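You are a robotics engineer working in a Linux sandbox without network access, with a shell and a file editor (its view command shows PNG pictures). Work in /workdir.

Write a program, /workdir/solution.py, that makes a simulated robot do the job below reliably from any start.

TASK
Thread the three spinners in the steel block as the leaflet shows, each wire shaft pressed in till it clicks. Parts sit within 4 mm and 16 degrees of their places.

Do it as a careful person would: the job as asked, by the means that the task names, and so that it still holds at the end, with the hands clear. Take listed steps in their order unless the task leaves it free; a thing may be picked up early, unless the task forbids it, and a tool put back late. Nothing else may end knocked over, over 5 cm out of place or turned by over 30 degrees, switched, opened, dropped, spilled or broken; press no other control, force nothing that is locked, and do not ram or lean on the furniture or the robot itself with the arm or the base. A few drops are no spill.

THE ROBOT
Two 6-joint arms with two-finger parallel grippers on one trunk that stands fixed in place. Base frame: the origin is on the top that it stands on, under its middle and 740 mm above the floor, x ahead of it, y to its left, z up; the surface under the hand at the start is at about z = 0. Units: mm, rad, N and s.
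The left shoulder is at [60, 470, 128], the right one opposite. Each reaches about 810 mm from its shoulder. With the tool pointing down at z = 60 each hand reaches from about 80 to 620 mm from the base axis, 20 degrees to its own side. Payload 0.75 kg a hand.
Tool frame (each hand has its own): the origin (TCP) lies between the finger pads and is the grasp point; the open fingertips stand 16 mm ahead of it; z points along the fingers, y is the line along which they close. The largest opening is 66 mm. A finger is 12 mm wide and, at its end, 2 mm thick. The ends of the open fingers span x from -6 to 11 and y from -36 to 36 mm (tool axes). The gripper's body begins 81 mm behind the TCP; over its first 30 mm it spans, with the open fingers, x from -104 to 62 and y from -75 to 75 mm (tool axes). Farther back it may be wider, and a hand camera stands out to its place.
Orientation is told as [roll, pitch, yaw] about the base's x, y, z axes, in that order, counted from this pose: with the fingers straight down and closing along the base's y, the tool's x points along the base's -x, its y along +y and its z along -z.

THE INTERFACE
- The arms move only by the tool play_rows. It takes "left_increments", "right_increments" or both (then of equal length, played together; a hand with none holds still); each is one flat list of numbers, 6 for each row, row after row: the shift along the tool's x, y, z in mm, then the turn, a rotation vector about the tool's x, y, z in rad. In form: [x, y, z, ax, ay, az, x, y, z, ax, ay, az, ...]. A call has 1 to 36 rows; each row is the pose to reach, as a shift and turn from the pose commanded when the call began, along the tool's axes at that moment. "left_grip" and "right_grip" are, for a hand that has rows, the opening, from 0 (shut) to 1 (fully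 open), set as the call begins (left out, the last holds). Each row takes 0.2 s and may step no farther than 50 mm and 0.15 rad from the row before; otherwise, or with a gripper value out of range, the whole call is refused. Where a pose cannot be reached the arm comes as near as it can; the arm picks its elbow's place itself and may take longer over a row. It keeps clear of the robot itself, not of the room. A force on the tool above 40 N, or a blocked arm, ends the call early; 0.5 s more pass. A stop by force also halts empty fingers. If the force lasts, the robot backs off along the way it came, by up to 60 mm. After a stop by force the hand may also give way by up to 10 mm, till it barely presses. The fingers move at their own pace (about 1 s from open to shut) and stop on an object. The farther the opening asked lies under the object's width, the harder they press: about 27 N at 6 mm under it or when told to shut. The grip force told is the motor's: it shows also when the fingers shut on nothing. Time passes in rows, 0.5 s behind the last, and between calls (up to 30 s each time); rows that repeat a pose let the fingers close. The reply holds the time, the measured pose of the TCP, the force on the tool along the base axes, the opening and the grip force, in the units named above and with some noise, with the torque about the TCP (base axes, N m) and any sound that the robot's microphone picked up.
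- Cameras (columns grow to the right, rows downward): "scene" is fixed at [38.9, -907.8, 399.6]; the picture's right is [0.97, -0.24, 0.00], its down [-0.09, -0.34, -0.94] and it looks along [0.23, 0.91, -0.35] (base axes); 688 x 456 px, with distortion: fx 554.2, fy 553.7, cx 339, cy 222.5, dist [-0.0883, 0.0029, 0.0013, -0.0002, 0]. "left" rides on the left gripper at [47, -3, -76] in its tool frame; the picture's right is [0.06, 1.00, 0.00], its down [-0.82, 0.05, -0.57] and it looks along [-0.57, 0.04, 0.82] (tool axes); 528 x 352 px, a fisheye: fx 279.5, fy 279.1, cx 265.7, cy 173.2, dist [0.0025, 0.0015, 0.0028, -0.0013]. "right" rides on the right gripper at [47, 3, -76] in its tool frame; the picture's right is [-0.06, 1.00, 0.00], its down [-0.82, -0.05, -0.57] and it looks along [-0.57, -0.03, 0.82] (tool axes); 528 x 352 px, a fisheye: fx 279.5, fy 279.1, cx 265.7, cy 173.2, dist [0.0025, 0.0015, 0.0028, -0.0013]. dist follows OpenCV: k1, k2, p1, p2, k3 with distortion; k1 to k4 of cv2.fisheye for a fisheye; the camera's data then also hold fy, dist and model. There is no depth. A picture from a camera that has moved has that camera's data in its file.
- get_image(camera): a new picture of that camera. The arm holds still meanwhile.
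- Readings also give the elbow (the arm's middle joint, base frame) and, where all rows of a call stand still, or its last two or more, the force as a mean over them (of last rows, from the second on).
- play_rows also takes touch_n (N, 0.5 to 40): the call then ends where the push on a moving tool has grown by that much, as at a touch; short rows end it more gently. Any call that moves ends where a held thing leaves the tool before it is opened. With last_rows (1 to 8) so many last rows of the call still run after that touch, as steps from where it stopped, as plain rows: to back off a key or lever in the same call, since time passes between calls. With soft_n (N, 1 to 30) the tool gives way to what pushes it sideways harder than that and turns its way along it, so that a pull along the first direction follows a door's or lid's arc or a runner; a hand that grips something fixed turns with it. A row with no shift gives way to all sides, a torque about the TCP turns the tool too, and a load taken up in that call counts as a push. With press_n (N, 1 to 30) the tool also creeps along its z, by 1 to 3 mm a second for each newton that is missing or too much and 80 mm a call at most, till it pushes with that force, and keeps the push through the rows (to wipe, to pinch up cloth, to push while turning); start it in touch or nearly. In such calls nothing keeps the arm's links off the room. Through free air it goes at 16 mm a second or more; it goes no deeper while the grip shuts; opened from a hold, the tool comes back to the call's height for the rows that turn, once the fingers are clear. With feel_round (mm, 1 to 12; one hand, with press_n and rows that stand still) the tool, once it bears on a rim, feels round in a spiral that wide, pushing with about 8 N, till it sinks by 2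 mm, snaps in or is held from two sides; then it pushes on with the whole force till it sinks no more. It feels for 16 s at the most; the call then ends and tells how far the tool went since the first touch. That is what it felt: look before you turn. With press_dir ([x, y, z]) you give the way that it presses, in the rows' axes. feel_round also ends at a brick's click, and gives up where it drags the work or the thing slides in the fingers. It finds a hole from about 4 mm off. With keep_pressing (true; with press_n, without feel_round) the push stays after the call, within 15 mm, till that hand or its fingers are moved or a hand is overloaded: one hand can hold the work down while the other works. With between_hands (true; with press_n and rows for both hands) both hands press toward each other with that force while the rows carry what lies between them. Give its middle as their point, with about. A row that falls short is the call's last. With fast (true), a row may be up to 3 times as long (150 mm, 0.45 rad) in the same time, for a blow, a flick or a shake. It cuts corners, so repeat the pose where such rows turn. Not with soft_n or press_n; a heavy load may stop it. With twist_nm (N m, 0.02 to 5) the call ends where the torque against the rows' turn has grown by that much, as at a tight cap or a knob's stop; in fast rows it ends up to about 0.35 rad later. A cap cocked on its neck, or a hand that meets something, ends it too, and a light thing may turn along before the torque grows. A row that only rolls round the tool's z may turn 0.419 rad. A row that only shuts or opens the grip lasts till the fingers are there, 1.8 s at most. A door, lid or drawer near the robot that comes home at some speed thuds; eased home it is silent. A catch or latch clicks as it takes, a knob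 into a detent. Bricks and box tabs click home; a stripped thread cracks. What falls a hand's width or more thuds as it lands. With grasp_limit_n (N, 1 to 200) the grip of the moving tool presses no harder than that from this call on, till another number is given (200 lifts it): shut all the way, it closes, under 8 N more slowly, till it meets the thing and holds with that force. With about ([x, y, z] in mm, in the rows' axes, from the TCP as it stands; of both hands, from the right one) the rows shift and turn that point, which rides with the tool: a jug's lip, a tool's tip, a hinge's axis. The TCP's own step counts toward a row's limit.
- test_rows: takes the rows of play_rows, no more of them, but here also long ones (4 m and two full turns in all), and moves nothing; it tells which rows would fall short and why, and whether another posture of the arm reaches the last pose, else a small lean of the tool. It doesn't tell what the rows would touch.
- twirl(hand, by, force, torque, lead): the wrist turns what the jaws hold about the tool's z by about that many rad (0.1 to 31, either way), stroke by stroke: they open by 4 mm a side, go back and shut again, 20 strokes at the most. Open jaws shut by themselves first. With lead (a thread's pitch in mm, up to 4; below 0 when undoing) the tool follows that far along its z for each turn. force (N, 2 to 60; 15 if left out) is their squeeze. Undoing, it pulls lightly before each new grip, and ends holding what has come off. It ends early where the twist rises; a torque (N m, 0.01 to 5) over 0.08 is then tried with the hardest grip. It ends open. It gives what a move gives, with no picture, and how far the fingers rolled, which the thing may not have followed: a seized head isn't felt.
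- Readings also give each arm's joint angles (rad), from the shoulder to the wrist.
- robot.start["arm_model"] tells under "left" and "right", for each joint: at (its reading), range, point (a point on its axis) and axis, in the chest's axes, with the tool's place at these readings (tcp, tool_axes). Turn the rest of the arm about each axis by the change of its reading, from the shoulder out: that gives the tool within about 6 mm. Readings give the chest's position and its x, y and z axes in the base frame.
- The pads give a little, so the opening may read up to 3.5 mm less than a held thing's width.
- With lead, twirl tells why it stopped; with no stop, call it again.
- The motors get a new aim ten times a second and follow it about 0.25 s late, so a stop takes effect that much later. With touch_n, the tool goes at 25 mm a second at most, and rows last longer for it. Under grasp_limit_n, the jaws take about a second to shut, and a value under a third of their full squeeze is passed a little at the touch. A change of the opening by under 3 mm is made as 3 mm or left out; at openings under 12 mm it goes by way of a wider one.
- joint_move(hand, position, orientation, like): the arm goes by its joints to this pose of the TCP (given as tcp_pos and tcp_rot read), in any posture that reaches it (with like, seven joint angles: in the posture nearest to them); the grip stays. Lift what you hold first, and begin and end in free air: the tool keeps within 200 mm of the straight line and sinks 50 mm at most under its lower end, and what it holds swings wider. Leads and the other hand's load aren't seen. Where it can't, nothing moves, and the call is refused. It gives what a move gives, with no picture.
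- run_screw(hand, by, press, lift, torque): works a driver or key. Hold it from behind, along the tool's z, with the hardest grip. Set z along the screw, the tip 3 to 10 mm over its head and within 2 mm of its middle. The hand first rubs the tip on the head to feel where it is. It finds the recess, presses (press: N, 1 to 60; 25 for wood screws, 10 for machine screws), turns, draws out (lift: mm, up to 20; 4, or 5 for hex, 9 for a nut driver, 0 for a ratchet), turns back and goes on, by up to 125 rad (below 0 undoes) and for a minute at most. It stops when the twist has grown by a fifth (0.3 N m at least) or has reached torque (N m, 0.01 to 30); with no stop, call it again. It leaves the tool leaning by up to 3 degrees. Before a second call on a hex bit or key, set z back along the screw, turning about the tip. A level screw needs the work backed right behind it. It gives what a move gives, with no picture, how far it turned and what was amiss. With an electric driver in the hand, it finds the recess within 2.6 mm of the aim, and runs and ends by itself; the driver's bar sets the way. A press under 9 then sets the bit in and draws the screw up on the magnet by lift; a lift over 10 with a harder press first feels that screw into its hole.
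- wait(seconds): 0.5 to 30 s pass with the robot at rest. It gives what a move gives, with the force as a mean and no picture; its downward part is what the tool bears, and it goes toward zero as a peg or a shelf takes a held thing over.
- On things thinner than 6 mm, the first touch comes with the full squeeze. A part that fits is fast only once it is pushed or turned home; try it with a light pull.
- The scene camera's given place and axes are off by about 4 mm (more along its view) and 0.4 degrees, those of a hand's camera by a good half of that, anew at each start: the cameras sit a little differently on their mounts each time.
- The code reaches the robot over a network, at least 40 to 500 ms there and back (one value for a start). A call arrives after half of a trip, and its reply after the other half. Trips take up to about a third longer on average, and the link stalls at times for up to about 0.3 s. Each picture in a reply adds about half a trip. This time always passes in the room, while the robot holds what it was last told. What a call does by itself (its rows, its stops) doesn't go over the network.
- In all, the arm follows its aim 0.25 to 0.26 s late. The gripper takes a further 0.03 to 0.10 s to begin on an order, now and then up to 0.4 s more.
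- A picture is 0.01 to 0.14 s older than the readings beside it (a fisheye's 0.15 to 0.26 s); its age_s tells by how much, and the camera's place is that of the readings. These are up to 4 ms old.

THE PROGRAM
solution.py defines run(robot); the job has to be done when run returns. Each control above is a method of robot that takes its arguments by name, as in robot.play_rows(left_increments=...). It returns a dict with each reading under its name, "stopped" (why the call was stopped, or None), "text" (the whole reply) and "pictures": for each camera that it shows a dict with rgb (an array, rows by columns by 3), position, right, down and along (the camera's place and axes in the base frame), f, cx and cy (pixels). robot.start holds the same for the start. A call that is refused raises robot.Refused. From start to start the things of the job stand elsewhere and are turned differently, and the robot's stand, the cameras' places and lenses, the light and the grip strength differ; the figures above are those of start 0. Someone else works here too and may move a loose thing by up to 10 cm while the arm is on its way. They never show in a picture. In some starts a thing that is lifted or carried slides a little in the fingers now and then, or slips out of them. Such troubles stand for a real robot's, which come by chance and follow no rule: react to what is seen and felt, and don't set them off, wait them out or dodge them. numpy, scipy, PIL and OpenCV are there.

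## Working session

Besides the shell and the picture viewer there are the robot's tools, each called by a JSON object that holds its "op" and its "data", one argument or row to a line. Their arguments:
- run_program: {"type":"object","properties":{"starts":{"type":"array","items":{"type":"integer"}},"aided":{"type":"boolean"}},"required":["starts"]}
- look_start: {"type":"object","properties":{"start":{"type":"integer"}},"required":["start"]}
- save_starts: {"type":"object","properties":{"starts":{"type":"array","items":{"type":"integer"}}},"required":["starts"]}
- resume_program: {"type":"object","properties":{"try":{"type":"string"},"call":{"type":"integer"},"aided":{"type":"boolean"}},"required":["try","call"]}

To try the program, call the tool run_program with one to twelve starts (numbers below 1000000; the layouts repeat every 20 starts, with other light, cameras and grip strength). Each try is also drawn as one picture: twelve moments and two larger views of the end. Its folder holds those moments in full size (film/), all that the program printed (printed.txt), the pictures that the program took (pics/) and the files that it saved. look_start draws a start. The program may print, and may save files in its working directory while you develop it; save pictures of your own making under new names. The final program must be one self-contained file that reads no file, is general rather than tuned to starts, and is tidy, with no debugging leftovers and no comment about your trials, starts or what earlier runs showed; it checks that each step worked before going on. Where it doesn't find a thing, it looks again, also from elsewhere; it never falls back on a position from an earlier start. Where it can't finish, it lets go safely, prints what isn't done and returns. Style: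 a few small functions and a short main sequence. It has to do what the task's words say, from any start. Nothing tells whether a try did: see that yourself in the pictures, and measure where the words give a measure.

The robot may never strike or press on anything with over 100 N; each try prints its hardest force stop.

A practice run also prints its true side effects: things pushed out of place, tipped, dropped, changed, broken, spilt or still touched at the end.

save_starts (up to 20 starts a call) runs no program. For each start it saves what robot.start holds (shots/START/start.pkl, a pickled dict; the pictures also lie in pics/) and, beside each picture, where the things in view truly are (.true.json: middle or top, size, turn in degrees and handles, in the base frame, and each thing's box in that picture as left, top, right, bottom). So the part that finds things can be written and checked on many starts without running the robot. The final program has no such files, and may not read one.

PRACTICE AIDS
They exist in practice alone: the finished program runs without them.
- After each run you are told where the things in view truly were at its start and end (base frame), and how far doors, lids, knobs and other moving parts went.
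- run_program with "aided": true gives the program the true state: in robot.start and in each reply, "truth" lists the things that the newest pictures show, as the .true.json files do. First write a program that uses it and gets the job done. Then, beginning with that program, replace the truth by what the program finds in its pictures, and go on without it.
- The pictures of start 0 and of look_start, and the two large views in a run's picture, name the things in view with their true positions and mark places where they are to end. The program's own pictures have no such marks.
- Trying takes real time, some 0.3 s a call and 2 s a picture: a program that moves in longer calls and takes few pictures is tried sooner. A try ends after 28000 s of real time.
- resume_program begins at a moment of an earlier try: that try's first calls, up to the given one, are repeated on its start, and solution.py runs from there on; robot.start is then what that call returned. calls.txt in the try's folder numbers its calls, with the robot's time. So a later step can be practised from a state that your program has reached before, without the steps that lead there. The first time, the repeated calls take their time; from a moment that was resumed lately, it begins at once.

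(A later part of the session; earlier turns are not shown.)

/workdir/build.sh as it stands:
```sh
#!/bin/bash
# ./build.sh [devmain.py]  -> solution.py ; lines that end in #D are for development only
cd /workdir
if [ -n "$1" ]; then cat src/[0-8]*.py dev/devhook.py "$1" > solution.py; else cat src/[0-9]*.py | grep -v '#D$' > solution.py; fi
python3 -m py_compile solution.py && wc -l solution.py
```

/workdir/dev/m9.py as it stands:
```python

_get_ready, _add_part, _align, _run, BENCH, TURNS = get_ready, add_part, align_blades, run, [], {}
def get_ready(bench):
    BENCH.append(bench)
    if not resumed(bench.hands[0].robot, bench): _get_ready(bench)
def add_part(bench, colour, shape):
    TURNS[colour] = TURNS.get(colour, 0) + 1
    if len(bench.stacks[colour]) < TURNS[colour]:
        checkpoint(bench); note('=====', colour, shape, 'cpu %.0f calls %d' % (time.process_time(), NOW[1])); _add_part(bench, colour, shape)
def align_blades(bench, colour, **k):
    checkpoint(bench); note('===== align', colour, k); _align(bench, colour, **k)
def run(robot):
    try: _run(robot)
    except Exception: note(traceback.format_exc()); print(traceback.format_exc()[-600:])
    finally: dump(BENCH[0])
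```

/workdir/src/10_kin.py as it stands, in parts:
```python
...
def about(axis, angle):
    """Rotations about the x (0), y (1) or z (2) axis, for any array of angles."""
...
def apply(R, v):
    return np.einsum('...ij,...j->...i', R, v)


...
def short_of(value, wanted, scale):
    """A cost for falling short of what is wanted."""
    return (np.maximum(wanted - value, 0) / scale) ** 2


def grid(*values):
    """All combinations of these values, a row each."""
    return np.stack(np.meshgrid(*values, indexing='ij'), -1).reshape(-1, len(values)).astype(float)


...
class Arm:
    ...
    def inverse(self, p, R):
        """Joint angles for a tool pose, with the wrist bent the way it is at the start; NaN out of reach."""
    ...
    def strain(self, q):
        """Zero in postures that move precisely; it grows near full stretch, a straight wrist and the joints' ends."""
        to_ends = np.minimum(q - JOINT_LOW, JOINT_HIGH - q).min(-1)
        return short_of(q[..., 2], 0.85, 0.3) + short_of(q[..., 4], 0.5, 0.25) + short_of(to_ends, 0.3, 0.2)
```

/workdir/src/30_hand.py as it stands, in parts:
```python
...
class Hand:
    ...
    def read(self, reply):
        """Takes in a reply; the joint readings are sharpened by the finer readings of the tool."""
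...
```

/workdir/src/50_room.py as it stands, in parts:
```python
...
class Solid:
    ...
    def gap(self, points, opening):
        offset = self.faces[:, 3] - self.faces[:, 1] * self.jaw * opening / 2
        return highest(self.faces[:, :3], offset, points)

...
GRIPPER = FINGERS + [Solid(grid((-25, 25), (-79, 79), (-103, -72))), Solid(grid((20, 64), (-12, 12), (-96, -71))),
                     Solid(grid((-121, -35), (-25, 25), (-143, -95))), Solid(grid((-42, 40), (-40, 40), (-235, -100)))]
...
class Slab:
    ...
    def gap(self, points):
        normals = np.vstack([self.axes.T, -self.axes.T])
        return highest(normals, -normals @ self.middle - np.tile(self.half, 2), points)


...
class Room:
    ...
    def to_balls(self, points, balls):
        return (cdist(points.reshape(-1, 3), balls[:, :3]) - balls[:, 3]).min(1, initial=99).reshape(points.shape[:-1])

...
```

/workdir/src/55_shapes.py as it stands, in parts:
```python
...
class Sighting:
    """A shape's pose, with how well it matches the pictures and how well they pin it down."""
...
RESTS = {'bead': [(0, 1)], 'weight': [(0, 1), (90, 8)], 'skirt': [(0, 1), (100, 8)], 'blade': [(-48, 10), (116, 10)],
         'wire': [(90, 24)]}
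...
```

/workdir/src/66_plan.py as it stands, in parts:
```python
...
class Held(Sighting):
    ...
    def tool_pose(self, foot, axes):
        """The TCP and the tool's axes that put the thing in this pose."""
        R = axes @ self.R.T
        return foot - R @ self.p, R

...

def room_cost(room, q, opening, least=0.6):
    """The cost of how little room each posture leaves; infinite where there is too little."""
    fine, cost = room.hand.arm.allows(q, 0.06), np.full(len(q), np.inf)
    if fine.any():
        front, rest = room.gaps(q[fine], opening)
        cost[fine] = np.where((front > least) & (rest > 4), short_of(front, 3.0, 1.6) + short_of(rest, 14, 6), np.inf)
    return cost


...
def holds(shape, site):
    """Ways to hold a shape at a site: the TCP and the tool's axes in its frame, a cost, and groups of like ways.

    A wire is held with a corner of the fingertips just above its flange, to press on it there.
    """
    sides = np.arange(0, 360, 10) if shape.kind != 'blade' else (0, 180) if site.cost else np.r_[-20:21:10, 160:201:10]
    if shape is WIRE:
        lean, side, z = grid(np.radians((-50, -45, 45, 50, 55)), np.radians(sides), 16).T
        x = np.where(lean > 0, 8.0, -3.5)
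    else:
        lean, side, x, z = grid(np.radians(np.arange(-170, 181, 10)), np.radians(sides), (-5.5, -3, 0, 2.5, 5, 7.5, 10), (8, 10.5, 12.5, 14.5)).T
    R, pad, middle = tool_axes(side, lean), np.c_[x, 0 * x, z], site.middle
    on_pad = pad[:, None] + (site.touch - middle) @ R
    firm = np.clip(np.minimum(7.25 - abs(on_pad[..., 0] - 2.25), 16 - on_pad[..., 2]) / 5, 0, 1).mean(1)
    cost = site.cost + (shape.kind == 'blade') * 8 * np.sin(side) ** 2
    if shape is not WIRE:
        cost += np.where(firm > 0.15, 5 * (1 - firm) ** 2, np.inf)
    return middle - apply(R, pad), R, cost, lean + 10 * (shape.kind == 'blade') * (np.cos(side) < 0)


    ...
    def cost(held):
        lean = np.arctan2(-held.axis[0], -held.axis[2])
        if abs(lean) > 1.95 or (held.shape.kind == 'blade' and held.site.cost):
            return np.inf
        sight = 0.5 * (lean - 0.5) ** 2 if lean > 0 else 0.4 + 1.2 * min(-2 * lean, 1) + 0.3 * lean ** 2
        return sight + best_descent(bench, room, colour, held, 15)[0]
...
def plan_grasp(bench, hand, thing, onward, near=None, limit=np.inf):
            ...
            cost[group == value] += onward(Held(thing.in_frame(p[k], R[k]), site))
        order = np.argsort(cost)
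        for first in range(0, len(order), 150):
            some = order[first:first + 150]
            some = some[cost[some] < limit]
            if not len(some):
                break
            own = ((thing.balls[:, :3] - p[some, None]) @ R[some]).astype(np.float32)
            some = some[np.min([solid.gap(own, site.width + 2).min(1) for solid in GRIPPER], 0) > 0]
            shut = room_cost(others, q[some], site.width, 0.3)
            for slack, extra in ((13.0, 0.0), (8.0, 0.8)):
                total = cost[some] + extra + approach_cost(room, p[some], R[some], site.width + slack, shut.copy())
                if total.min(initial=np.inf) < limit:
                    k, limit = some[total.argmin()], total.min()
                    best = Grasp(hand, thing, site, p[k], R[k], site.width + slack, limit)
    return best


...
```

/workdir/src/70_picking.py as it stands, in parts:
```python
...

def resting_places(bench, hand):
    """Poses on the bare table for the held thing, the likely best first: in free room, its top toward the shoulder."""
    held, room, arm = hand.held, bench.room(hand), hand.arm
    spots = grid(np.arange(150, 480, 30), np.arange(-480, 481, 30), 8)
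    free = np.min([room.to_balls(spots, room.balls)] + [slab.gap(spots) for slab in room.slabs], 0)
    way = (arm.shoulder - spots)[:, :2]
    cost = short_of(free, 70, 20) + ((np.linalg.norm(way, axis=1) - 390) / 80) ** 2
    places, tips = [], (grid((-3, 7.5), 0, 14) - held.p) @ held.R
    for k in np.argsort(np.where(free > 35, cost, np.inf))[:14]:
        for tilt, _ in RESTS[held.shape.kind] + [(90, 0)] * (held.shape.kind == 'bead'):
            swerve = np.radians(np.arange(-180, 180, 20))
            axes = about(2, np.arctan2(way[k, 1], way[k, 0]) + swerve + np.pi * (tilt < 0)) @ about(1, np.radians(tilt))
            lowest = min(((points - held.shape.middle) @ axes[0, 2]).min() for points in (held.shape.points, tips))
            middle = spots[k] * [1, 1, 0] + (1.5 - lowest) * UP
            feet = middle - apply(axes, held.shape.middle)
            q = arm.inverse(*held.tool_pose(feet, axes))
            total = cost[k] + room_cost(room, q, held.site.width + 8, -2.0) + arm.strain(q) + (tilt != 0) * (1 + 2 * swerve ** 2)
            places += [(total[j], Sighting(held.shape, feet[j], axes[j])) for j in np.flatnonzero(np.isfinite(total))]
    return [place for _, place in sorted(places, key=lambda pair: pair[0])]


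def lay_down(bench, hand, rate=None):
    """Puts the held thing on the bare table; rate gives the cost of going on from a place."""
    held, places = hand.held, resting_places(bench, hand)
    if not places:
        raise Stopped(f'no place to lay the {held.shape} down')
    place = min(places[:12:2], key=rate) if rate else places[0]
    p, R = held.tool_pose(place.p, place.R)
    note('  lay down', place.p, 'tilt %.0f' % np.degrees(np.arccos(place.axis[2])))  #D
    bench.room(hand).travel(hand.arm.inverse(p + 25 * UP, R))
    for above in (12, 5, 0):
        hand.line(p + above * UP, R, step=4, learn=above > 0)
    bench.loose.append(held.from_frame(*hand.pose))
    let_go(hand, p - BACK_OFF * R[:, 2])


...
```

```bash
cd /workdir && export OPENBLAS_NUM_THREADS=1 && python3 - <<'E'
p='src/66_plan.py'; s=open(p).read()
s=s.replace('''            some = some[np.min([solid.gap(own, site.width + 2).min(1) for solid in GRIPPER], 0) > 0]
            shut = room_cost(others, q[some], site.width, 0.3)
''','''            gap = np.min([solid.gap(own, site.width + 2).min(1) for solid in GRIPPER], 0)
            cost[some] += short_of(gap, 0.2, 0.4)
            some = some[cost[some] < limit]
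            shut = room_cost(others, q[some], site.width)
''')
s=s.replace("def room_cost(room, q, opening, least=0.6):","def room_cost(room, q, opening, least=-2.5):")
s=s.replace("(0, 180) if site.cost else np.r_[-20:21:10, 160:201:10]","(0, 180) if site.cost else np.r_[-40:41:10, 140:221:10]")
open(p,'w').write(s)
E
./build.sh dev/m9.py; cd dev; (timeout 560 python3 dry.py 6 10 1 > /tmp/a.txt 2>&1 &) ; timeout 560 python3 dry.py 8 9 3 > /tmp/b.txt 2>&1; sleep 25; cat /tmp/a.txt /tmp/b.txt | cut -c1-200; grep -h -e " shift" -e "plan None" -e "replanned.*cost [5-9]\." -e "replanned.*cost [12][0-9]" /tmp/dry6/log.txt /tmp/dry8/log.txt | cut -c1-150
```

```text
2039 solution.py
6 78s calls 554 pics 150 t 1307
10
   59s calls 560 pics 148 t 1314
   gold blade@orange: no place to lay the gold blade down ['fetch', 'lay_down']
1 61s calls 522 pics 143 t 1207
8 77s calls 550 pics 151 t 1305
9 62s calls 571 pics 154 t 1362
3 82s calls 568 pics 154 t 1345
  240  shift left green skirt at [ 231.3  455.7   17.2] tilt 103 cost 0.5 w15 op28 lean -100 slant 3 pad [  2.5  10.5]
 1016   replanned right silver blade at [ 273.8 -248.8   14.9] tilt 49 cost 14.1 w8 op16 lean 50 slant 23 pad [  7.5  14.5]
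  173  shift left purple skirt at [ 315.5  441.8   17.6] tilt 103 cost 0.5 w15 op28 lean -100 slant 3 pad [  2.5  10.5]
  829  shift right gold blade at [ 477.0 -180.0    3.4] tilt 64 cost 4.4 w8 op21 lean -70 slant 12 pad [-5.5 14.5]
  979  shift right gold blade at [ 407.5 -329.8    3.2] tilt 65 cost 11.7 w32 op45 lean -100 slant 35 pad [-3.0 14.5]
  986   replanned right gold blade at [ 407.5 -329.8    3.2] tilt 65 cost 11.7 w32 op45 lean -100 slant 35 pad [-3.0 14.5]
    lay_down(bench, shift.hand, rate)
  998  plan None
  998  shift right silver blade at [ 487.0 -216.1   14.0] tilt 117 cost 1.0 w8 op21 lean -140 slant 24 pad [  0.0  10.5]
  799   replanned right gold blade at [ 463.8 -351.1    2.7] tilt 63 cost 6.7 w8 op21 lean 60 slant 12 pad [ 10.0  14.5]
 1010  shift right silver blade at [ 341.8 -340.8   14.7] tilt 49 cost 6.2 w8 op21 lean -50 slant 14 pad [-3.0 14.5]
 1017   replanned right silver blade at [ 341.8 -340.8   14.7] tilt 49 cost 6.2 w8 op21 lean -50 slant 14 pad [-3.0 14.5]
  235  shift left green skirt at [ 402.6  127.0   15.6] tilt 94 cost 6.0 w30 op43 lean -100 slant 6 pad [ 2.5  8.0]
  244   replanned left green skirt at [ 402.6  127.0   15.6] tilt 94 cost 6.0 w30 op43 lean -100 slant 6 pad [  2.5  10.5]
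```

```bash
cd /workdir && export OPENBLAS_NUM_THREADS=1 && python3 - <<'E'
p='src/70_picking.py'; s=open(p).read()
a=s.index("def resting_places("); b=s.index("def lay_down(")
s=s[:a]+'''def resting_places(bench, hand):
    """Poses over the bare table for the held thing, the likely best first: in free room, its top toward the shoulder."""
    held, shape, room, arm = hand.held, hand.held.shape, bench.room(hand), hand.arm
    spots = grid(np.arange(150, 480, 30), np.arange(-480, 481, 30), 8)
    free = np.min([room.to_balls(spots, room.balls)] + [slab.gap(spots) for slab in room.slabs], 0)
    way = (arm.shoulder - spots)[:, :2]
    cost = np.where(free > 35, short_of(free, 70, 20) + ((np.linalg.norm(way, axis=1) - 390) / 80) ** 2, np.inf)
    tilts = np.radians([tilt for tilt, _ in RESTS[shape.kind]])
    k, swerve, tilt, fall = grid(np.argsort(cost)[:14], np.radians(np.arange(-180, 180, 20)), tilts, (1.5, 5, 12)).T
    k = k.astype(int)
    axes = about(2, np.arctan2(way[k, 1], way[k, 0]) + swerve + np.pi * (tilt < 0)) @ about(1, tilt)
    feet = spots[k] - apply(axes, shape.middle)
    feet[:, 2] = fall - (axes[:, 2] @ shape.points.T).min(1)
    q = arm.inverse(*held.tool_pose(feet, axes))
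    total = cost[k] + room_cost(room, q, held.site.width + 8, -1.0) + arm.strain(q) + (tilt != 0) * (1 + 2 * swerve ** 2) + 1.5 * fall
    return [Sighting(shape, feet[j], axes[j]) for j in np.argsort(total)[:12:2] if np.isfinite(total[j])]


'''+s[b:]
s=s.replace("min(places[:12:2], key=rate)","min(places, key=rate)")
open(p,'w').write(s)
E
./build.sh dev/m9.py; cd dev; (timeout 560 python3 dry.py 10 > /tmp/a.txt 2>&1 &) ; timeout 560 python3 dry.py 3 > /tmp/b.txt 2>&1; sleep 8; cat /tmp/a.txt /tmp/b.txt | cut -c1-200; grep -h -A1 -e " lay down" /tmp/dry10/log.txt /tmp/dry3/log.txt | cut -c1-150
```

```text
2036 solution.py
10
   76s calls 560 pics 148 t 1314
   gold blade@orange: no place to lay the gold blade down ['fetch', 'lay_down']
3 84s calls 568 pics 154 t 1345
  192   lay down [ 153.9   42.6   18.2] tilt 100
  210  plan left purple skirt at [ 154.1   42.6   18.2] tilt 100 cost 1.5 w15 op28 lean 80 slant 22 pad [  2.5  12.5]
--
  852   lay down [ 138.2 -107.8    4.8] tilt 48
  873  plan right gold blade at [ 138.4 -107.8    4.8] tilt 48 cost 2.5 w8 op21 lean 40 slant 8 pad [  5.0  10.5]
--
 1019   lay down [145.8 -78.8  13.9] tilt 116
 1041  plan right silver blade at [146.0 -78.9  13.9] tilt 116 cost 2.8 w8 op21 lean 90 slant 28 pad [  2.5  12.5]
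--
  256   lay down [ 216.6   73.4   18.2] tilt 100
  278  plan left green skirt at [ 216.8   73.5   18.2] tilt 100 cost 1.5 w15 op28 lean 80 slant 22 pad [  2.5  12.5]
```

```bash
cd /workdir && export OPENBLAS_NUM_THREADS=1 && python3 - <<'E'
p='src/70_picking.py'; s=open(p).read()
s=s.replace('''    k, swerve, tilt, fall = grid(np.argsort(cost)[:14], np.radians(np.arange(-180, 180, 20)), tilts, (1.5, 5, 12)).T
''','''    k, swerve, tilt, askew, fall = grid(np.argsort(cost)[:14], np.arange(-9, 9) * np.pi / 9, tilts, (0, -0.3, 0.3), (1.5, 5)).T
''').replace("@ about(1, tilt)\n","@ about(1, tilt + askew)\n")
s=s.replace('''    total = cost[k] + room_cost(room, q, held.site.width + 8, -1.0) + arm.strain(q) + (tilt != 0) * (1 + 2 * swerve ** 2) + 1.5 * fall
''','''    total = cost[k] + room_cost(room, q, held.site.width + 8, -1.0) + arm.strain(q)
    total += (tilt != 0) * (1 + 2 * swerve ** 2) + 1.5 * fall + 30 * abs(askew)
''')
open(p,'w').write(s)
E
./build.sh dev/m9.py; cd dev; timeout 560 python3 dry.py 10 | cut -c1-200; grep -h -A1 -e " lay down" /tmp/dry10/log.txt | cut -c1-150
```

```text
2037 solution.py
10 72s calls 591 pics 155 t 1393
  192   lay down [ 153.9   42.6   18.2] tilt 100
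  210  plan left purple skirt at [ 154.1   42.6   18.2] tilt 100 cost 1.5 w15 op28 lean 80 slant 22 pad [  2.5  12.5]
--
  852   lay down [ 138.2 -107.8    4.8] tilt 48
  873  plan right gold blade at [ 138.4 -107.8    4.8] tilt 48 cost 2.5 w8 op21 lean 40 slant 8 pad [  5.0  10.5]
--
  998   lay down [145.9 -78.6   5.0] tilt 65
 1017  plan left gold blade at [145.9 -78.6   5.0] tilt 65 cost 3.9 w8 op21 lean 70 slant 5 pad [ 10.0  12.5]
--
 1098   lay down [145.8 -78.8  13.9] tilt 116
 1120  plan right silver blade at [146.0 -78.9  13.9] tilt 116 cost 2.8 w8 op21 lean 90 slant 28 pad [  2.5  12.5]
```

{"op": "run_program", "data": {
  "starts": [12,13,14,15,16,17,18,19,2,6,10,1]
}}

```text
start 12: the program ran to its end; ended at 1184 s after 519 calls; force stops 0; side effects: ws body21 is still touched; picture: runs/032_start12/film.png
truly, at the start (base frame, mm): steel threading block middle [281.0, 22.0, 11.0], turned 123.0 degrees; spinner skirt middle [222.0, 285.0, 36.0], turned -79.0 degrees; brass bullet weight middle [178.0, 394.0, 25.0], turned 123.0 degrees; spinner bead middle [220.0, -295.0, 26.0], turned -91.0 degrees; spinner bead middle [221.0, -203.0, 26.0], turned -91.0 degrees; spinner blade middle [410.0, -198.0, 6.0], turned -171.0 degrees; spinner bead middle [273.0, -227.0, 26.0], turned -91.0 degrees; spinner skirt middle [282.0, 263.0, 36.0], turned 156.0 degrees; brass bullet weight middle [334.0, 205.0, 25.0], turned 151.0 degrees; spinner bead middle [272.0, -273.0, 26.0], turned -91.0 degrees; spinner blade middle [339.0, -369.0, 5.0], turned 4.0 degrees; spinner bead middle [222.0, -157.0, 26.0], turned -91.0 degrees; spinner skirt middle [225.0, 375.0, 36.0], turned -24.0 degrees; brass bullet weight middle [386.0, 356.0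, 7.0], turned -91.0 degrees; spinner bead middle [274.0, -181.0, 26.0], turned -91.0 degrees; spinner blade middle [261.0, -329.0, 9.0], turned -55.0 degrees
truly, at the end (base frame, mm): steel threading block middle [281.0, 22.0, 11.0], turned 123.0 degrees; spinner skirt middle [332.0, -58.0, 53.0], turned -71.0 degrees; brass bullet weight middle [281.0, 23.0, 90.0], turned -105.0 degrees; spinner bead middle [220.0, -295.0, 26.0], turned -91.0 degrees; spinner bead middle [221.0, -203.0, 26.0], turned -91.0 degrees; spinner bead middle [273.0, -227.0, 26.0], turned -91.0 degrees; spinner skirt middle [281.0, 22.0, 53.0], turned 152.0 degrees; brass bullet weight middle [331.0, 206.0, 229.0], turned 150.0 degrees; spinner bead middle [272.0, -273.0, 26.0], turned -91.0 degrees; spinner blade middle [339.0, -369.0, 5.0], turned 4.0 degrees; spinner bead middle [222.0, -157.0, 26.0], turned -91.0 degrees; spinner skirt middle [230.0, 102.0, 53.0], turned 73.0 degrees; brass bullet weight middle [332.0, -58.0, 90.0], turned -165.0 degrees; spinner bead middle [274.0, -181.0, 26.0], turned -91.0 degrees; spinner blade middle [261.0, -329.0, 9.0], turned -55.0 degrees; spinner bead middle [221.0, -249.0, 26.0], turned -91.0 degrees
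Trouble: the fingers missed the brass weight
Trouble: no place to lay the brass weight down
Trouble: no place to lay the brass weight down
Trouble: no place to lay the brass weight down
Trouble: no place to lay the brass weight down
Not finished: given up after 5 attempts.
Missing at the purple label: white bead, purple bead, silver blade, red bead
Missing at the green label: yellow bead, gold blade, red bead
Missing at the orange label: brass weight, black bead, gold blade, white bead
The left hand stays where it is: no place to lay the brass weight down.

start 13: the program ran to its end; ended at 3744 s after 1735 calls; force stops 0; side effects: none; picture: runs/032_start13/film.png
truly, at the start (base frame, mm): steel threading block middle [340.0, 44.0, 11.0], turned -23.0 degrees; spinner skirt middle [358.0, 306.0, 41.0], turned -81.0 degrees; brass bullet weight middle [268.0, 319.0, 25.0], turned 30.0 degrees; spinner bead middle [219.0, -272.0, 26.0], turned -78.0 degrees; spinner bead middle [199.0, -182.0, 26.0], turned -78.0 degrees; spinner blade middle [299.0, -235.0, 17.0], turned -134.0 degrees; spinner bead middle [255.0, -193.0, 26.0], turned -78.0 degrees; spinner skirt middle [385.0, 98.0, 12.0], turned 56.0 degrees; brass bullet weight middle [311.0, 271.0, 25.0], turned -5.0 degrees; spinner bead middle [264.0, -238.0, 26.0], turned -78.0 degrees; spinner blade middle [419.0, -164.0, 5.0], turned 109.0 degrees; spinner bead middle [189.0, -137.0, 26.0], turned -78.0 degrees; spinner skirt middle [322.0, 398.0, 36.0], turned -79.0 degrees; brass bullet weight middle [393.0, 349.0, 25.0], turned 165.0 degrees; spinner bead middle [245.0, -148.0, 26.0], turned -78.0 degrees; spinner blade middle [307.0, -82.0, 15.0], turned -48.0 degrees
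truly, at the end (base frame, mm): steel threading block middle [340.0, 44.0, 11.0], turned -23.0 degrees; spinner skirt middle [253.0, 81.0, 53.0], turned -34.0 degrees; brass bullet weight middle [340.0, 44.0, 90.0], turned 30.0 degrees; spinner bead middle [253.0, 81.0, 109.0], turned -91.0 degrees; spinner bead middle [253.0, 81.0, 121.0], turned 134.0 degrees; spinner blade middle [261.0, 74.0, 116.0], turned -129.0 degrees; spinner bead middle [340.0, 44.0, 133.0], turned -13.0 degrees; spinner skirt middle [340.0, 44.0, 53.0], turned -105.0 degrees; brass bullet weight middle [253.0, 80.0, 90.0], turned -34.0 degrees; spinner bead middle [340.0, 44.0, 109.0], turned 22.0 degrees; spinner blade middle [435.0, -1.0, 104.0], turned -139.0 degrees; spinner bead middle [253.0, 80.0, 145.0], turned -77.0 degrees; spinner skirt middle [428.0, 7.0, 53.0], turned 113.0 degrees; brass bullet weight middle [428.0, 7.0, 90.0], turned -127.0 degrees; spinner bead middle [428.0, 7.0, 109.0], turned 47.0 degrees; spinner blade middle [348.0, 36.0, 104.0], turned -137.0 degrees
Trouble: the green skirt does not go in
Trouble: stopped in row 7 (right hand): the held thing left the tool; the commanded pose is now the measured one
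Trouble: the gold blade does not go in
Trouble: the fingers missed the gold blade
Trouble: the white bead has not come to its seat
The three spinners are threaded.

start 14: the program ran to its end; ended at 4378 s after 1991 calls; force stops 0; side effects: none; picture: runs/032_start14/film.png
truly, at the start (base frame, mm): steel threading block middle [304.0, -25.0, 11.0], turned 165.0 degrees; spinner skirt middle [418.0, 287.0, 36.0], turned 25.0 degrees; brass bullet weight middle [331.0, 377.0, 7.0], turned 18.0 degrees; spinner bead middle [202.0, -287.0, 26.0], turned -116.0 degrees; spinner bead middle [243.0, -204.0, 26.0], turned -116.0 degrees; spinner blade middle [466.0, -210.0, 5.0], turned 116.0 degrees; spinner bead middle [280.0, -248.0, 26.0], turned -116.0 degrees; spinner skirt middle [322.0, 240.0, 36.0], turned 104.0 degrees; brass bullet weight middle [334.0, 162.0, 25.0], turned 63.0 degrees; spinner bead middle [259.0, -289.0, 26.0], turned -116.0 degrees; spinner blade middle [358.0, -329.0, 17.0], turned -174.0 degrees; spinner bead middle [264.0, -163.0, 26.0], turned -116.0 degrees; spinner skirt middle [421.0, 418.0, 12.0], turned -40.0 degrees; brass bullet weight middle [436.0, 186.0, 25.0], turned -107.0 degrees; spinner bead middle [300.0, -207.0, 26.0], turned -116.0 degrees; spinner blade middle [358.0, -171.0, 9.0], turned 108.0 degrees
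truly, at the end (base frame, mm): steel threading block middle [304.0, -25.0, 11.0], turned 165.0 degrees; spinner skirt middle [396.0, -50.0, 53.0], turned 94.0 degrees; brass bullet weight middle [212.0, 0.0, 90.0], turned 113.0 degrees; spinner bead middle [212.0, 0.0, 133.0], turned 151.0 degrees; spinner bead middle [396.0, -50.0, 121.0], turned 86.0 degrees; spinner blade middle [387.0, -43.0, 116.0], turned 50.0 degrees; spinner bead middle [304.0, -25.0, 133.0], turned 71.0 degrees; spinner skirt middle [304.0, -25.0, 53.0], turned -176.0 degrees; brass bullet weight middle [396.0, -50.0, 90.0], turned -53.0 degrees; spinner bead middle [305.0, -25.0, 109.0], turned 43.0 degrees; spinner blade middle [204.0, 7.0, 104.0], turned 49.0 degrees; spinner bead middle [395.0, -50.0, 145.0], turned 125.0 degrees; spinner skirt middle [212.0, 0.0, 53.0], turned -54.0 degrees; brass bullet weight middle [304.0, -24.0, 90.0], turned -76.0 degrees; spinner bead middle [212.0, 0.0, 109.0], turned 71.0 degrees; spinner blade middle [295.0, -18.0, 104.0], turned 54.0 degrees
Trouble: the yellow bead does not go in
Trouble: the fingers missed the silver blade
Trouble: the red bead does not go in
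Trouble: the red bead does not go in
Trouble: the fingers missed the silver blade
s(views, [s for s in wanted if s is not WIRE], self.likely, wires + self.threaded())
                         ~~~~~~~~~~^^^^^^^^^^^^^^^^^^^^^^^^^^^^^^^^^^^^^^^^^^^^^^^^^^^^^^^^^^^^^^^^^^^^^^^^^^^^^^^^^^^
  File "solution.py", line 1149, in find_parts
    maps, found = {h: from_above(views, h, materials) for h in (8.0, 19.0, 28.0, 40.0)}, []
                      ~~~~~~~~~~^^^^^^^^^^^^^^^^^^^^^
  File "solution.py", line 1073, in from_above
    sums += [weight * belief(colours, m) for m in materials]
ValueError: operands could not be broadcast together with shapes (0,170,380) (0,) (0,170,380)

start 15: the program ran to its end; ended at 996 s after 505 calls; force stops 0; side effects: ws body31 is still touched; picture: runs/032_start15/film.png
truly, at the start (base frame, mm): steel threading block middle [346.0, 19.0, 11.0], turned 146.0 degrees; spinner skirt middle [358.0, 257.0, 41.0], turned -88.0 degrees; brass bullet weight middle [333.0, 312.0, 25.0], turned 48.0 degrees; spinner bead middle [252.0, -357.0, 26.0], turned -91.0 degrees; spinner bead middle [253.0, -265.0, 26.0], turned -91.0 degrees; spinner blade middle [450.0, -173.0, 5.0], turned 65.0 degrees; spinner bead middle [305.0, -289.0, 26.0], turned -91.0 degrees; spinner skirt middle [381.0, 203.0, 36.0], turned -59.0 degrees; brass bullet weight middle [351.0, 149.0, 13.0], turned 148.0 degrees; spinner bead middle [304.0, -335.0, 26.0], turned -91.0 degrees; spinner blade middle [415.0, -227.0, 17.0], turned 154.0 degrees; spinner bead middle [254.0, -219.0, 26.0], turned -91.0 degrees; spinner skirt middle [304.0, 186.0, 38.0], turned -38.0 degrees; brass bullet weight middle [429.0, 354.0, 25.0], turned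 166.0 degrees; spinner bead middle [306.0, -243.0, 26.0], turned -91.0 degrees; spinner blade middle [235.0, -166.0, 9.0], turned 170.0 degrees
truly, at the end (base frame, mm): steel threading block middle [346.0, 20.0, 11.0], turned 146.0 degrees; spinner skirt middle [426.0, -33.0, 53.0], turned -35.0 degrees; brass bullet weight middle [426.0, -33.0, 90.0], turned -93.0 degrees; spinner bead middle [252.0, -357.0, 26.0], turned -91.0 degrees; spinner bead middle [253.0, -265.0, 26.0], turned -91.0 degrees; spinner blade middle [450.0, -173.0, 5.0], turned 65.0 degrees; spinner bead middle [305.0, -289.0, 26.0], turned -91.0 degrees; spinner skirt middle [346.0, 20.0, 53.0], turned 3.0 degrees; brass bullet weight middle [347.0, 20.0, 90.0], turned 158.0 degrees; spinner bead middle [304.0, -335.0, 26.0], turned -91.0 degrees; spinner blade middle [415.0, -227.0, 17.0], turned 154.0 degrees; spinner bead middle [254.0, -219.0, 26.0], turned -91.0 degrees; spinner skirt middle [267.0, 72.0, 53.0], turned -151.0 degrees; brass bullet weight middle [431.0, 353.0, 230.0], turned 166.0 degrees; spinner bead middle [306.0, -243.0, 26.0], turned -91.0 degrees; spinner blade middle [235.0, -166.0, 9.0], turned 170.0 degrees
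Trouble: the fingers missed the orange skirt
Trouble: no place to lay the brass weight down
Trouble: no place to lay the brass weight down
Trouble: no place to lay the brass weight down
Trouble: no place to lay the brass weight down
Trouble: no place to lay the brass weight down
Not finished: given up after 5 attempts.
Missing at the purple label: white bead, purple bead, silver blade, red bead
Missing at the green label: yellow bead, gold blade, red bead
Missing at the orange label: brass weight, black bead, gold blade, white bead
The left hand stays where it is: no place to lay the brass weight down.

start 16: the program ran to its end; ended at 1457 s after 648 calls; force stops 1, the hardest at 44 N; side effects: none; picture: runs/032_start16/film.png
truly, at the start (base frame, mm): steel threading block middle [289.0, -59.0, 11.0], turned 178.0 degrees; spinner skirt middle [346.0, 231.0, 36.0], turned 0.0 degrees; brass bullet weight middle [295.0, 173.0, 30.0], turned -172.0 degrees; spinner bead middle [261.0, -343.0, 26.0], turned -83.0 degrees; spinner bead middle [249.0, -252.0, 26.0], turned -83.0 degrees; spinner blade middle [431.0, -269.0, 11.0], turned -93.0 degrees; spinner bead middle [304.0, -268.0, 26.0], turned -83.0 degrees; spinner skirt middle [372.0, 172.0, 41.0], turned -89.0 degrees; brass bullet weight middle [295.0, 280.0, 25.0], turned 19.0 degrees; spinner bead middle [310.0, -314.0, 26.0], turned -83.0 degrees; spinner blade middle [273.0, -393.0, 9.0], turned 2.0 degrees; spinner bead middle [243.0, -207.0, 26.0], turned -83.0 degrees; spinner skirt middle [318.0, 400.0, 12.0], turned -35.0 degrees; brass bullet weight middle [384.0, 353.0, 7.0], turned -178.0 degrees; spinner bead middle [298.0, -223.0, 26.0], turned -83.0 degrees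; spinner blade middle [337.0, -358.0, 11.0], turned -172.0 degrees
truly, at the end (base frame, mm): steel threading block middle [374.0, -72.0, 18.0], turned 175.0 degrees; spinner skirt middle [467.0, -79.0, 65.0], turned -129.0 degrees; brass bullet weight middle [308.0, 75.0, 28.0], turned -122.0 degrees; spinner bead middle [261.0, -343.0, 26.0], turned -83.0 degrees; spinner bead middle [249.0, -252.0, 26.0], turned -83.0 degrees; spinner blade middle [431.0, -269.0, 11.0], turned -93.0 degrees; spinner bead middle [304.0, -268.0, 26.0], turned -83.0 degrees; spinner skirt middle [372.0, -71.0, 60.0], turned -154.0 degrees; spinner bead middle [310.0, -314.0, 26.0], turned -83.0 degrees; spinner blade middle [273.0, -393.0, 9.0], turned 2.0 degrees; spinner bead middle [243.0, -207.0, 26.0], turned -83.0 degrees; spinner skirt middle [278.0, -63.0, 55.0], turned -123.0 degrees; brass bullet weight middle [464.0, -78.0, 102.0], turned 42.0 degrees; spinner bead middle [298.0, -223.0, 26.0], turned -83.0 degrees; spinner blade middle [337.0, -358.0, 11.0], turned -172.0 degrees; spinner bead middle [255.0, -298.0, 26.0], turned -83.0 degrees
Trouble: stopped in row 28 (left hand): the force on the tool passed its limit at 44 N (the readings are from after the stop); the commanded pose is now the measured one
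Trouble: no way to bring the brass weight down as it is held
Trouble: stopped in row 12 (left hand): the held thing left the tool; the commanded pose is now the measured one
Trouble: stopped in row 29 (left hand): the arm was blocked (hand on something outside); the commanded pose is now the measured one
Trouble: stopped in row 7 (left hand): the held thing left the tool; the commanded pose is now the measured one
Trouble: the brass weight has not come to its seat
Not finished: given up after 5 attempts.
Missing at the purple label: brass weight, white bead, purple bead, silver blade, red bead
Missing at the green label: brass weight, yellow bead, gold blade, red bead
Missing at the orange label: brass weight, black bead, gold blade, white bead

start 17: the program ran to its end; ended at 4317 s after 2234 calls; force stops 0; side effects: none; picture: runs/032_start17/film.png
truly, at the start (base frame, mm): steel threading block middle [344.0, -17.0, 11.0], turned 14.0 degrees; spinner skirt middle [265.0, 412.0, 12.0], turned 12.0 degrees; brass bullet weight middle [264.0, 209.0, 25.0], turned -110.0 degrees; spinner bead middle [222.0, -325.0, 26.0], turned -85.0 degrees; spinner bead middle [213.0, -233.0, 26.0], turned -85.0 degrees; spinner blade middle [139.0, -165.0, 5.0], turned -33.0 degrees; spinner bead middle [267.0, -251.0, 26.0], turned -85.0 degrees; spinner skirt middle [354.0, 225.0, 36.0], turned -149.0 degrees; brass bullet weight middle [268.0, 146.0, 25.0], turned 27.0 degrees; spinner bead middle [271.0, -297.0, 26.0], turned -85.0 degrees; spinner blade middle [444.0, -301.0, 8.0], turned -42.0 degrees; spinner bead middle [209.0, -188.0, 26.0], turned -85.0 degrees; spinner skirt middle [352.0, 311.0, 36.0], turned -105.0 degrees;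 brass bullet weight middle [280.0, 292.0, 25.0], turned 127.0 degrees; spinner bead middle [263.0, -206.0, 26.0], turned -85.0 degrees; spinner blade middle [302.0, -167.0, 17.0], turned -43.0 degrees
truly, at the end (base frame, mm): steel threading block middle [343.0, -17.0, 11.0], turned 14.0 degrees; spinner skirt middle [251.0, -40.0, 53.0], turned 141.0 degrees; brass bullet weight middle [344.0, -17.0, 90.0], turned 98.0 degrees; spinner bead middle [251.0, -40.0, 109.0], turned -70.0 degrees; spinner bead middle [252.0, -40.0, 121.0], turned -86.0 degrees; spinner blade middle [262.0, -41.0, 116.0], turned -94.0 degrees; spinner bead middle [251.0, -40.0, 145.0], turned -91.0 degrees; spinner skirt middle [343.0, -17.0, 53.0], turned -82.0 degrees; brass bullet weight middle [436.0, 5.0, 90.0], turned -47.0 degrees; spinner bead middle [343.0, -17.0, 109.0], turned -11.0 degrees; spinner blade middle [447.0, 5.0, 104.0], turned -97.0 degrees; spinner bead middle [344.0, -17.0, 133.0], turned -72.0 degrees; spinner skirt middle [435.0, 6.0, 53.0], turned -64.0 degrees; brass bullet weight middle [251.0, -40.0, 90.0], turned 27.0 degrees; spinner bead middle [436.0, 6.0, 109.0], turned 16.0 degrees; spinner blade middle [354.0, -19.0, 104.0], turned -102.0 degrees
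Trouble: the purple skirt does not go in
Trouble: the purple skirt is not where it was
Trouble: the silver blade does not go in
Trouble: the silver blade does not go in
Trouble: the silver blade does not go in
The three spinners are threaded.

start 18: the program ran to its end; ended at 4522 s after 2033 calls; force stops 2, the hardest at 40 N; side effects: none; picture: runs/032_start18/film.png
truly, at the start (base frame, mm): steel threading block middle [365.0, -14.0, 11.0], turned -115.0 degrees; spinner skirt middle [332.0, 307.0, 36.0], turned -66.0 degrees; brass bullet weight middle [219.0, 193.0, 25.0], turned -171.0 degrees; spinner bead middle [256.0, -342.0, 26.0], turned -96.0 degrees; spinner bead middle [266.0, -250.0, 26.0], turned -96.0 degrees; spinner blade middle [460.0, -438.0, 8.0], turned 120.0 degrees; spinner bead middle [315.0, -279.0, 26.0], turned -96.0 degrees; spinner skirt middle [248.0, 281.0, 36.0], turned -14.0 degrees; brass bullet weight middle [256.0, 165.0, 7.0], turned -11.0 degrees; spinner bead middle [311.0, -324.0, 26.0], turned -96.0 degrees; spinner blade middle [327.0, -375.0, 12.0], turned -166.0 degrees; spinner bead middle [271.0, -204.0, 26.0], turned -96.0 degrees; spinner skirt middle [341.0, 165.0, 36.0], turned -26.0 degrees; brass bullet weight middle [391.0, 157.0, 25.0], turned -158.0 degrees; spinner bead middle [320.0, -233.0, 26.0], turned -96.0 degrees; spinner blade middle [345.0, -184.0, 12.0], turned 24.0 degrees
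truly, at the end (base frame, mm): steel threading block middle [365.0, -14.0, 11.0], turned -115.0 degrees; spinner skirt middle [405.0, 72.0, 53.0], turned 66.0 degrees; brass bullet weight middle [324.0, -100.0, 90.0], turned -175.0 degrees; spinner bead middle [405.0, 72.0, 109.0], turned 171.0 degrees; spinner bead middle [405.0, 72.0, 121.0], turned 32.0 degrees; spinner blade middle [416.0, 73.0, 116.0], turned -85.0 degrees; spinner bead middle [365.0, -14.0, 133.0], turned -16.0 degrees; spinner skirt middle [365.0, -14.0, 53.0], turned -89.0 degrees; brass bullet weight middle [405.0, 71.0, 90.0], turned 136.0 degrees; spinner bead middle [365.0, -13.0, 109.0], turned 38.0 degrees; spinner blade middle [317.0, -108.0, 104.0], turned 135.0 degrees; spinner bead middle [270.0, -206.0, 26.0], turned -96.0 degrees; spinner skirt middle [325.0, -100.0, 53.0], turned 46.0 degrees; brass bullet weight middle [364.0, -14.0, 90.0], turned -93.0 degrees; spinner bead middle [324.0, -100.0, 109.0], turned -66.0 degrees; spinner blade middle [357.0, -22.0, 104.0], turned 137.0 degrees
Trouble: the purple skirt does not go in
Trouble: stopped in row 6 (right hand): the force on the tool passed its limit at 40 N (the readings are from after the stop); the commanded pose is now the measured one
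Trouble: the white bead has not come to its seat
Trouble: stopped in row 5 (right hand): the force on the tool passed its limit at 40 N (the readings are from after the stop); the commanded pose is now the measured one
Trouble: the fingers missed the silver blade
Trouble: the fingers missed the silver blade
Trouble: the fingers missed the silver blade
Trouble: the silver blade is not where it was
Trouble: the fingers missed the silver blade
Not finished: given up after 5 attempts.
Missing at the purple label: red bead
Missing at the green label: no part
Missing at the orange label: no part

start 19: the program ran to its end; ended at 2308 s after 1223 calls; force stops 0; side effects: none; picture: runs/032_start19/film.png
truly, at the start (base frame, mm): steel threading block middle [258.0, 12.0, 11.0], turned -43.0 degrees; spinner skirt middle [287.0, 217.0, 36.0], turned -13.0 degrees; brass bullet weight middle [305.0, 356.0, 13.0], turned 137.0 degrees; spinner bead middle [216.0, -338.0, 26.0], turned -91.0 degrees; spinner bead middle [218.0, -246.0, 26.0], turned -91.0 degrees; spinner blade middle [300.0, -345.0, 17.0], turned -47.0 degrees; spinner bead middle [269.0, -270.0, 26.0], turned -91.0 degrees; spinner skirt middle [252.0, 331.0, 36.0], turned 167.0 degrees; brass bullet weight middle [229.0, 285.0, 25.0], turned -153.0 degrees; spinner bead middle [269.0, -316.0, 26.0], turned -91.0 degrees; spinner blade middle [234.0, -406.0, 5.0], turned -18.0 degrees; spinner bead middle [219.0, -200.0, 26.0], turned -91.0 degrees; spinner skirt middle [352.0, 302.0, 36.0], turned -14.0 degrees; brass bullet weight middle [306.0, 268.0, 25.0], turned 99.0 degrees; spinner bead middle [270.0, -224.0, 26.0], turned -91.0 degrees; spinner blade middle [338.0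, -151.0, 9.0], turned 179.0 degrees
truly, at the end (base frame, mm): steel threading block middle [258.0, 12.0, 11.0], turned -43.0 degrees; spinner skirt middle [188.0, 76.0, 53.0], turned -78.0 degrees; brass bullet weight middle [188.0, 76.0, 90.0], turned 50.0 degrees; spinner bead middle [215.0, -339.0, 26.0], turned -91.0 degrees; spinner bead middle [217.0, -247.0, 26.0], turned -91.0 degrees; spinner blade middle [299.0, -345.0, 17.0], turned -47.0 degrees; spinner bead middle [268.0, -270.0, 26.0], turned -91.0 degrees; spinner skirt middle [258.0, 12.0, 53.0], turned -54.0 degrees; brass bullet weight middle [328.0, -53.0, 90.0], turned 76.0 degrees; spinner bead middle [259.0, 12.0, 109.0], turned -161.0 degrees; spinner blade middle [448.0, -478.0, 5.0], turned -112.0 degrees; spinner bead middle [218.0, -201.0, 26.0], turned -91.0 degrees; spinner skirt middle [328.0, -52.0, 53.0], turned -40.0 degrees; brass bullet weight middle [259.0, 12.0, 90.0], turned 48.0 degrees; spinner bead middle [328.0, -53.0, 109.0], turned -155.0 degrees; spinner blade middle [337.0, -151.0, 9.0], turned 178.0 degrees
Trouble: the gold blade does not go in
Trouble: the gold blade is not where it was
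Trouble: the fingers missed the gold blade
Trouble: the fingers missed the gold blade
Trouble: the fingers missed the gold blade
Not finished: given up after 5 attempts.
Missing at the purple label: purple bead, silver blade, red bead
Missing at the green label: gold blade, red bead
Missing at the orange label: gold blade, white bead

start 2: the program ran to its end; ended at 3920 s after 2073 calls; force stops 0; side effects: none; picture: runs/032_start2/film.png
truly, at the start (base frame, mm): steel threading block middle [313.0, 48.0, 11.0], turned -23.0 degrees; spinner skirt middle [293.0, 269.0, 36.0], turned 6.0 degrees; brass bullet weight middle [252.0, 342.0, 25.0], turned -144.0 degrees; spinner bead middle [168.0, -346.0, 26.0], turned -80.0 degrees; spinner bead middle [151.0, -255.0, 26.0], turned -80.0 degrees; spinner blade middle [334.0, -238.0, 9.0], turned 99.0 degrees; spinner bead middle [206.0, -268.0, 26.0], turned -80.0 degrees; spinner skirt middle [359.0, 93.0, 12.0], turned 71.0 degrees; brass bullet weight middle [307.0, 401.0, 25.0], turned 108.0 degrees; spinner bead middle [215.0, -314.0, 26.0], turned -80.0 degrees; spinner blade middle [341.0, -295.0, 9.0], turned 152.0 degrees; spinner bead middle [143.0, -210.0, 26.0], turned -80.0 degrees; spinner skirt middle [226.0, 242.0, 36.0], turned 12.0 degrees; brass bullet weight middle [343.0, 398.0, 25.0], turned 19.0 degrees; spinner bead middle [198.0, -223.0, 26.0], turned -80.0 degrees; spinner blade middle [302.0, -108.0, 5.0], turned 171.0 degrees
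truly, at the end (base frame, mm): steel threading block middle [313.0, 48.0, 11.0], turned -23.0 degrees; spinner skirt middle [226.0, 85.0, 53.0], turned 162.0 degrees; brass bullet weight middle [401.0, 10.0, 90.0], turned 70.0 degrees; spinner bead middle [226.0, 86.0, 109.0], turned 96.0 degrees; spinner bead middle [151.0, -255.0, 26.0], turned -79.0 degrees; spinner blade middle [334.0, -238.0, 9.0], turned 98.0 degrees; spinner bead middle [206.0, -268.0, 26.0], turned -79.0 degrees; spinner skirt middle [313.0, 48.0, 53.0], turned 147.0 degrees; brass bullet weight middle [314.0, 48.0, 90.0], turned 103.0 degrees; spinner bead middle [313.0, 48.0, 109.0], turned -9.0 degrees; spinner blade middle [408.0, 2.0, 104.0], turned -137.0 degrees; spinner bead middle [142.0, -210.0, 26.0], turned -79.0 degrees; spinner skirt middle [400.0, 10.0, 53.0], turned -158.0 degrees; brass bullet weight middle [226.0, 85.0, 90.0], turned 26.0 degrees; spinner bead middle [401.0, 10.0, 109.0], turned -91.0 degrees; spinner blade middle [448.0, -472.0, 5.0], turned -111.0 degrees
Trouble: the green skirt does not go in
Trouble: the green skirt does not go in
Trouble: the gold blade does not go in
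Trouble: the gold blade does not go in
Trouble: no gold blade in sight
Trouble: the fingers missed the gold blade
Trouble: the fingers missed the gold blade
Trouble: the fingers missed the gold blade
Trouble: the fingers missed the gold blade
Not finished: given up after 5 attempts.
Missing at the purple label: purple bead, silver blade, red bead
Missing at the green label: gold blade, red bead
Missing at the orange label: white bead

start 6: the program ran to its end; ended at 4272 s after 2292 calls; force stops 0; side effects: none; picture: runs/032_start6/film.png
truly, at the start (base frame, mm): steel threading block middle [250.0, -11.0, 11.0], turned 176.0 degrees; spinner skirt middle [310.0, 305.0, 41.0], turned -90.0 degrees; brass bullet weight middle [310.0, 219.0, 25.0], turned -109.0 degrees; spinner bead middle [153.0, -301.0, 26.0], turned -87.0 degrees; spinner bead middle [149.0, -209.0, 26.0], turned -87.0 degrees; spinner blade middle [282.0, -259.0, 17.0], turned -134.0 degrees; spinner bead middle [202.0, -230.0, 26.0], turned -87.0 degrees; spinner skirt middle [228.0, 478.0, 12.0], turned -42.0 degrees; brass bullet weight middle [446.0, 320.0, 7.0], turned -86.0 degrees; spinner bead middle [204.0, -275.0, 26.0], turned -87.0 degrees; spinner blade middle [259.0, -142.0, 17.0], turned -82.0 degrees; spinner bead middle [147.0, -163.0, 26.0], turned -87.0 degrees; spinner skirt middle [215.0, 239.0, 36.0], turned -10.0 degrees; brass bullet weight middle [400.0, 197.0, 13.0], turned -175.0 degrees; spinner bead middle [200.0, -184.0, 26.0], turned -87.0 degrees; spinner blade middle [203.0, -319.0, 17.0], turned -72.0 degrees
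truly, at the end (base frame, mm): steel threading block middle [250.0, -10.0, 11.0], turned 176.0 degrees; spinner skirt middle [345.0, -17.0, 53.0], turned -63.0 degrees; brass bullet weight middle [345.0, -16.0, 90.0], turned 46.0 degrees; spinner bead middle [155.0, -4.0, 133.0], turned 72.0 degrees; spinner bead middle [345.0, -17.0, 121.0], turned -152.0 degrees; spinner blade middle [335.0, -12.0, 116.0], turned 64.0 degrees; spinner bead middle [250.0, -11.0, 133.0], turned -155.0 degrees; spinner skirt middle [250.0, -10.0, 53.0], turned -103.0 degrees; brass bullet weight middle [250.0, -11.0, 90.0], turned 73.0 degrees; spinner bead middle [250.0, -11.0, 109.0], turned 155.0 degrees; spinner blade middle [240.0, -6.0, 104.0], turned 68.0 degrees; spinner bead middle [344.0, -16.0, 145.0], turned -128.0 degrees; spinner skirt middle [155.0, -4.0, 53.0], turned -147.0 degrees; brass bullet weight middle [155.0, -4.0, 90.0], turned -176.0 degrees; spinner bead middle [155.0, -4.0, 109.0], turned 16.0 degrees; spinner blade middle [145.0, 1.0, 104.0], turned 63.0 degrees
Trouble: stopped in row 6 (left hand): the held thing left the tool; the commanded pose is now the measured one
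Trouble: the brass weight does not go in
Trouble: the red bead does not go in
Trouble: the red bead does not go in
Trouble: the fingers missed the red bead
The three spinners are threaded.

start 10: the program ran to its end; ended at 1889 s after 990 calls; force stops 0; side effects: none; picture: runs/032_start10/film.png
truly, at the start (base frame, mm): steel threading block middle [393.0, 45.0, 11.0], turned 74.0 degrees; spinner skirt middle [311.0, 467.0, 12.0], turned -165.0 degrees; brass bullet weight middle [344.0, 353.0, 25.0], turned -73.0 degrees; spinner bead middle [271.0, -297.0, 26.0], turned -87.0 degrees; spinner bead middle [266.0, -205.0, 26.0], turned -87.0 degrees; spinner blade middle [482.0, -229.0, 8.0], turned -11.0 degrees; spinner bead middle [319.0, -226.0, 26.0], turned -87.0 degrees; spinner skirt middle [297.0, 279.0, 36.0], turned -83.0 degrees; brass bullet weight middle [473.0, 213.0, 25.0], turned -85.0 degrees; spinner bead middle [321.0, -272.0, 26.0], turned -87.0 degrees; spinner blade middle [418.0, -324.0, 9.0], turned -68.0 degrees; spinner bead middle [264.0, -159.0, 26.0], turned -87.0 degrees; spinner skirt middle [389.0, 263.0, 36.0], turned -144.0 degrees; brass bullet weight middle [389.0, 356.0, 25.0], turned -40.0 degrees; spinner bead middle [317.0, -180.0, 26.0], turned -87.0 degrees; spinner blade middle [462.0, -186.0, 9.0], turned 119.0 degrees
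truly, at the end (base frame, mm): steel threading block middle [393.0, 45.0, 11.0], turned 74.0 degrees; spinner skirt middle [367.0, -46.0, 53.0], turned 48.0 degrees; brass bullet weight middle [393.0, 44.0, 90.0], turned -104.0 degrees; spinner bead middle [271.0, -297.0, 26.0], turned -87.0 degrees; spinner bead middle [266.0, -205.0, 26.0], turned -87.0 degrees; spinner blade middle [482.0, -229.0, 8.0], turned -11.0 degrees; spinner bead middle [319.0, -226.0, 26.0], turned -87.0 degrees; spinner skirt middle [393.0, 45.0, 53.0], turned -50.0 degrees; brass bullet weight middle [145.0, 93.0, 13.0], turned -159.0 degrees; spinner bead middle [321.0, -272.0, 26.0], turned -87.0 degrees; spinner blade middle [418.0, -324.0, 9.0], turned -68.0 degrees; spinner bead middle [264.0, -159.0, 26.0], turned -87.0 degrees; spinner skirt middle [420.0, 136.0, 53.0], turned -84.0 degrees; brass bullet weight middle [366.0, -47.0, 90.0], turned 107.0 degrees; spinner bead middle [317.0, -180.0, 26.0], turned -87.0 degrees; spinner blade middle [462.0, -186.0, 9.0], turned 119.0 degrees
Trouble: the orange skirt is not where it was
Trouble: the brass weight does not go in
Trouble: no way to grasp the brass weight
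Trouble: no way to grasp the brass weight
Trouble: no way to grasp the brass weight
Trouble: no way to grasp the brass weight
Not finished: given up after 5 attempts.
Missing at the purple label: white bead, purple bead, silver blade, red bead
Missing at the green label: yellow bead, gold blade, red bead
Missing at the orange label: brass weight, black bead, gold blade, white bead

start 1: the program ran to its end; ended at 2980 s after 1499 calls; force stops 0; side effects: none; picture: runs/032_start1/film.png
truly, at the start (base frame, mm): steel threading block middle [345.0, -17.0, 11.0], turned -66.0 degrees; spinner skirt middle [294.0, 195.0, 38.0], turned 72.0 degrees; brass bullet weight middle [270.0, 340.0, 25.0], turned 135.0 degrees; spinner bead middle [266.0, -394.0, 26.0], turned -68.0 degrees; spinner bead middle [232.0, -309.0, 26.0], turned -68.0 degrees; spinner blade middle [366.0, -393.0, 9.0], turned 51.0 degrees; spinner bead middle [289.0, -311.0, 26.0], turned -68.0 degrees; spinner skirt middle [373.0, 185.0, 36.0], turned -92.0 degrees; brass bullet weight middle [264.0, 243.0, 25.0], turned -78.0 degrees; spinner bead middle [306.0, -353.0, 26.0], turned -68.0 degrees; spinner blade middle [460.0, -356.0, 7.0], turned 113.0 degrees; spinner bead middle [214.0, -266.0, 26.0], turned -68.0 degrees; spinner skirt middle [396.0, 338.0, 36.0], turned -42.0 degrees; brass bullet weight middle [324.0, 276.0, 25.0], turned -171.0 degrees; spinner bead middle [271.0, -268.0, 26.0], turned -68.0 degrees; spinner blade middle [385.0, -197.0, 9.0], turned 111.0 degrees
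truly, at the end (base frame, mm): steel threading block middle [345.0, -17.0, 11.0], turned -66.0 degrees; spinner skirt middle [307.0, 70.0, 53.0], turned -29.0 degrees; brass bullet weight middle [307.0, 69.0, 90.0], turned -80.0 degrees; spinner bead middle [306.0, 70.0, 109.0], turned 19.0 degrees; spinner bead middle [306.0, 69.0, 121.0], turned 96.0 degrees; spinner blade middle [307.0, 59.0, 116.0], turned -178.0 degrees; spinner bead middle [306.0, 70.0, 145.0], turned -74.0 degrees; spinner skirt middle [345.0, -17.0, 53.0], turned 87.0 degrees; brass bullet weight middle [345.0, -18.0, 90.0], turned 1.0 degrees; spinner bead middle [345.0, -17.0, 109.0], turned 43.0 degrees; spinner blade middle [346.0, -28.0, 104.0], turned -175.0 degrees; spinner bead middle [345.0, -17.0, 133.0], turned -114.0 degrees; spinner skirt middle [383.0, -104.0, 53.0], turned 92.0 degrees; brass bullet weight middle [383.0, -104.0, 90.0], turned 117.0 degrees; spinner bead middle [383.0, -104.0, 109.0], turned -18.0 degrees; spinner blade middle [385.0, -115.0, 104.0], turned -174.0 degrees
Trouble: the gold blade does not go in
Trouble: the silver blade has not come to its seat
Trouble: the fingers missed the silver blade
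The three spinners are threaded.
```

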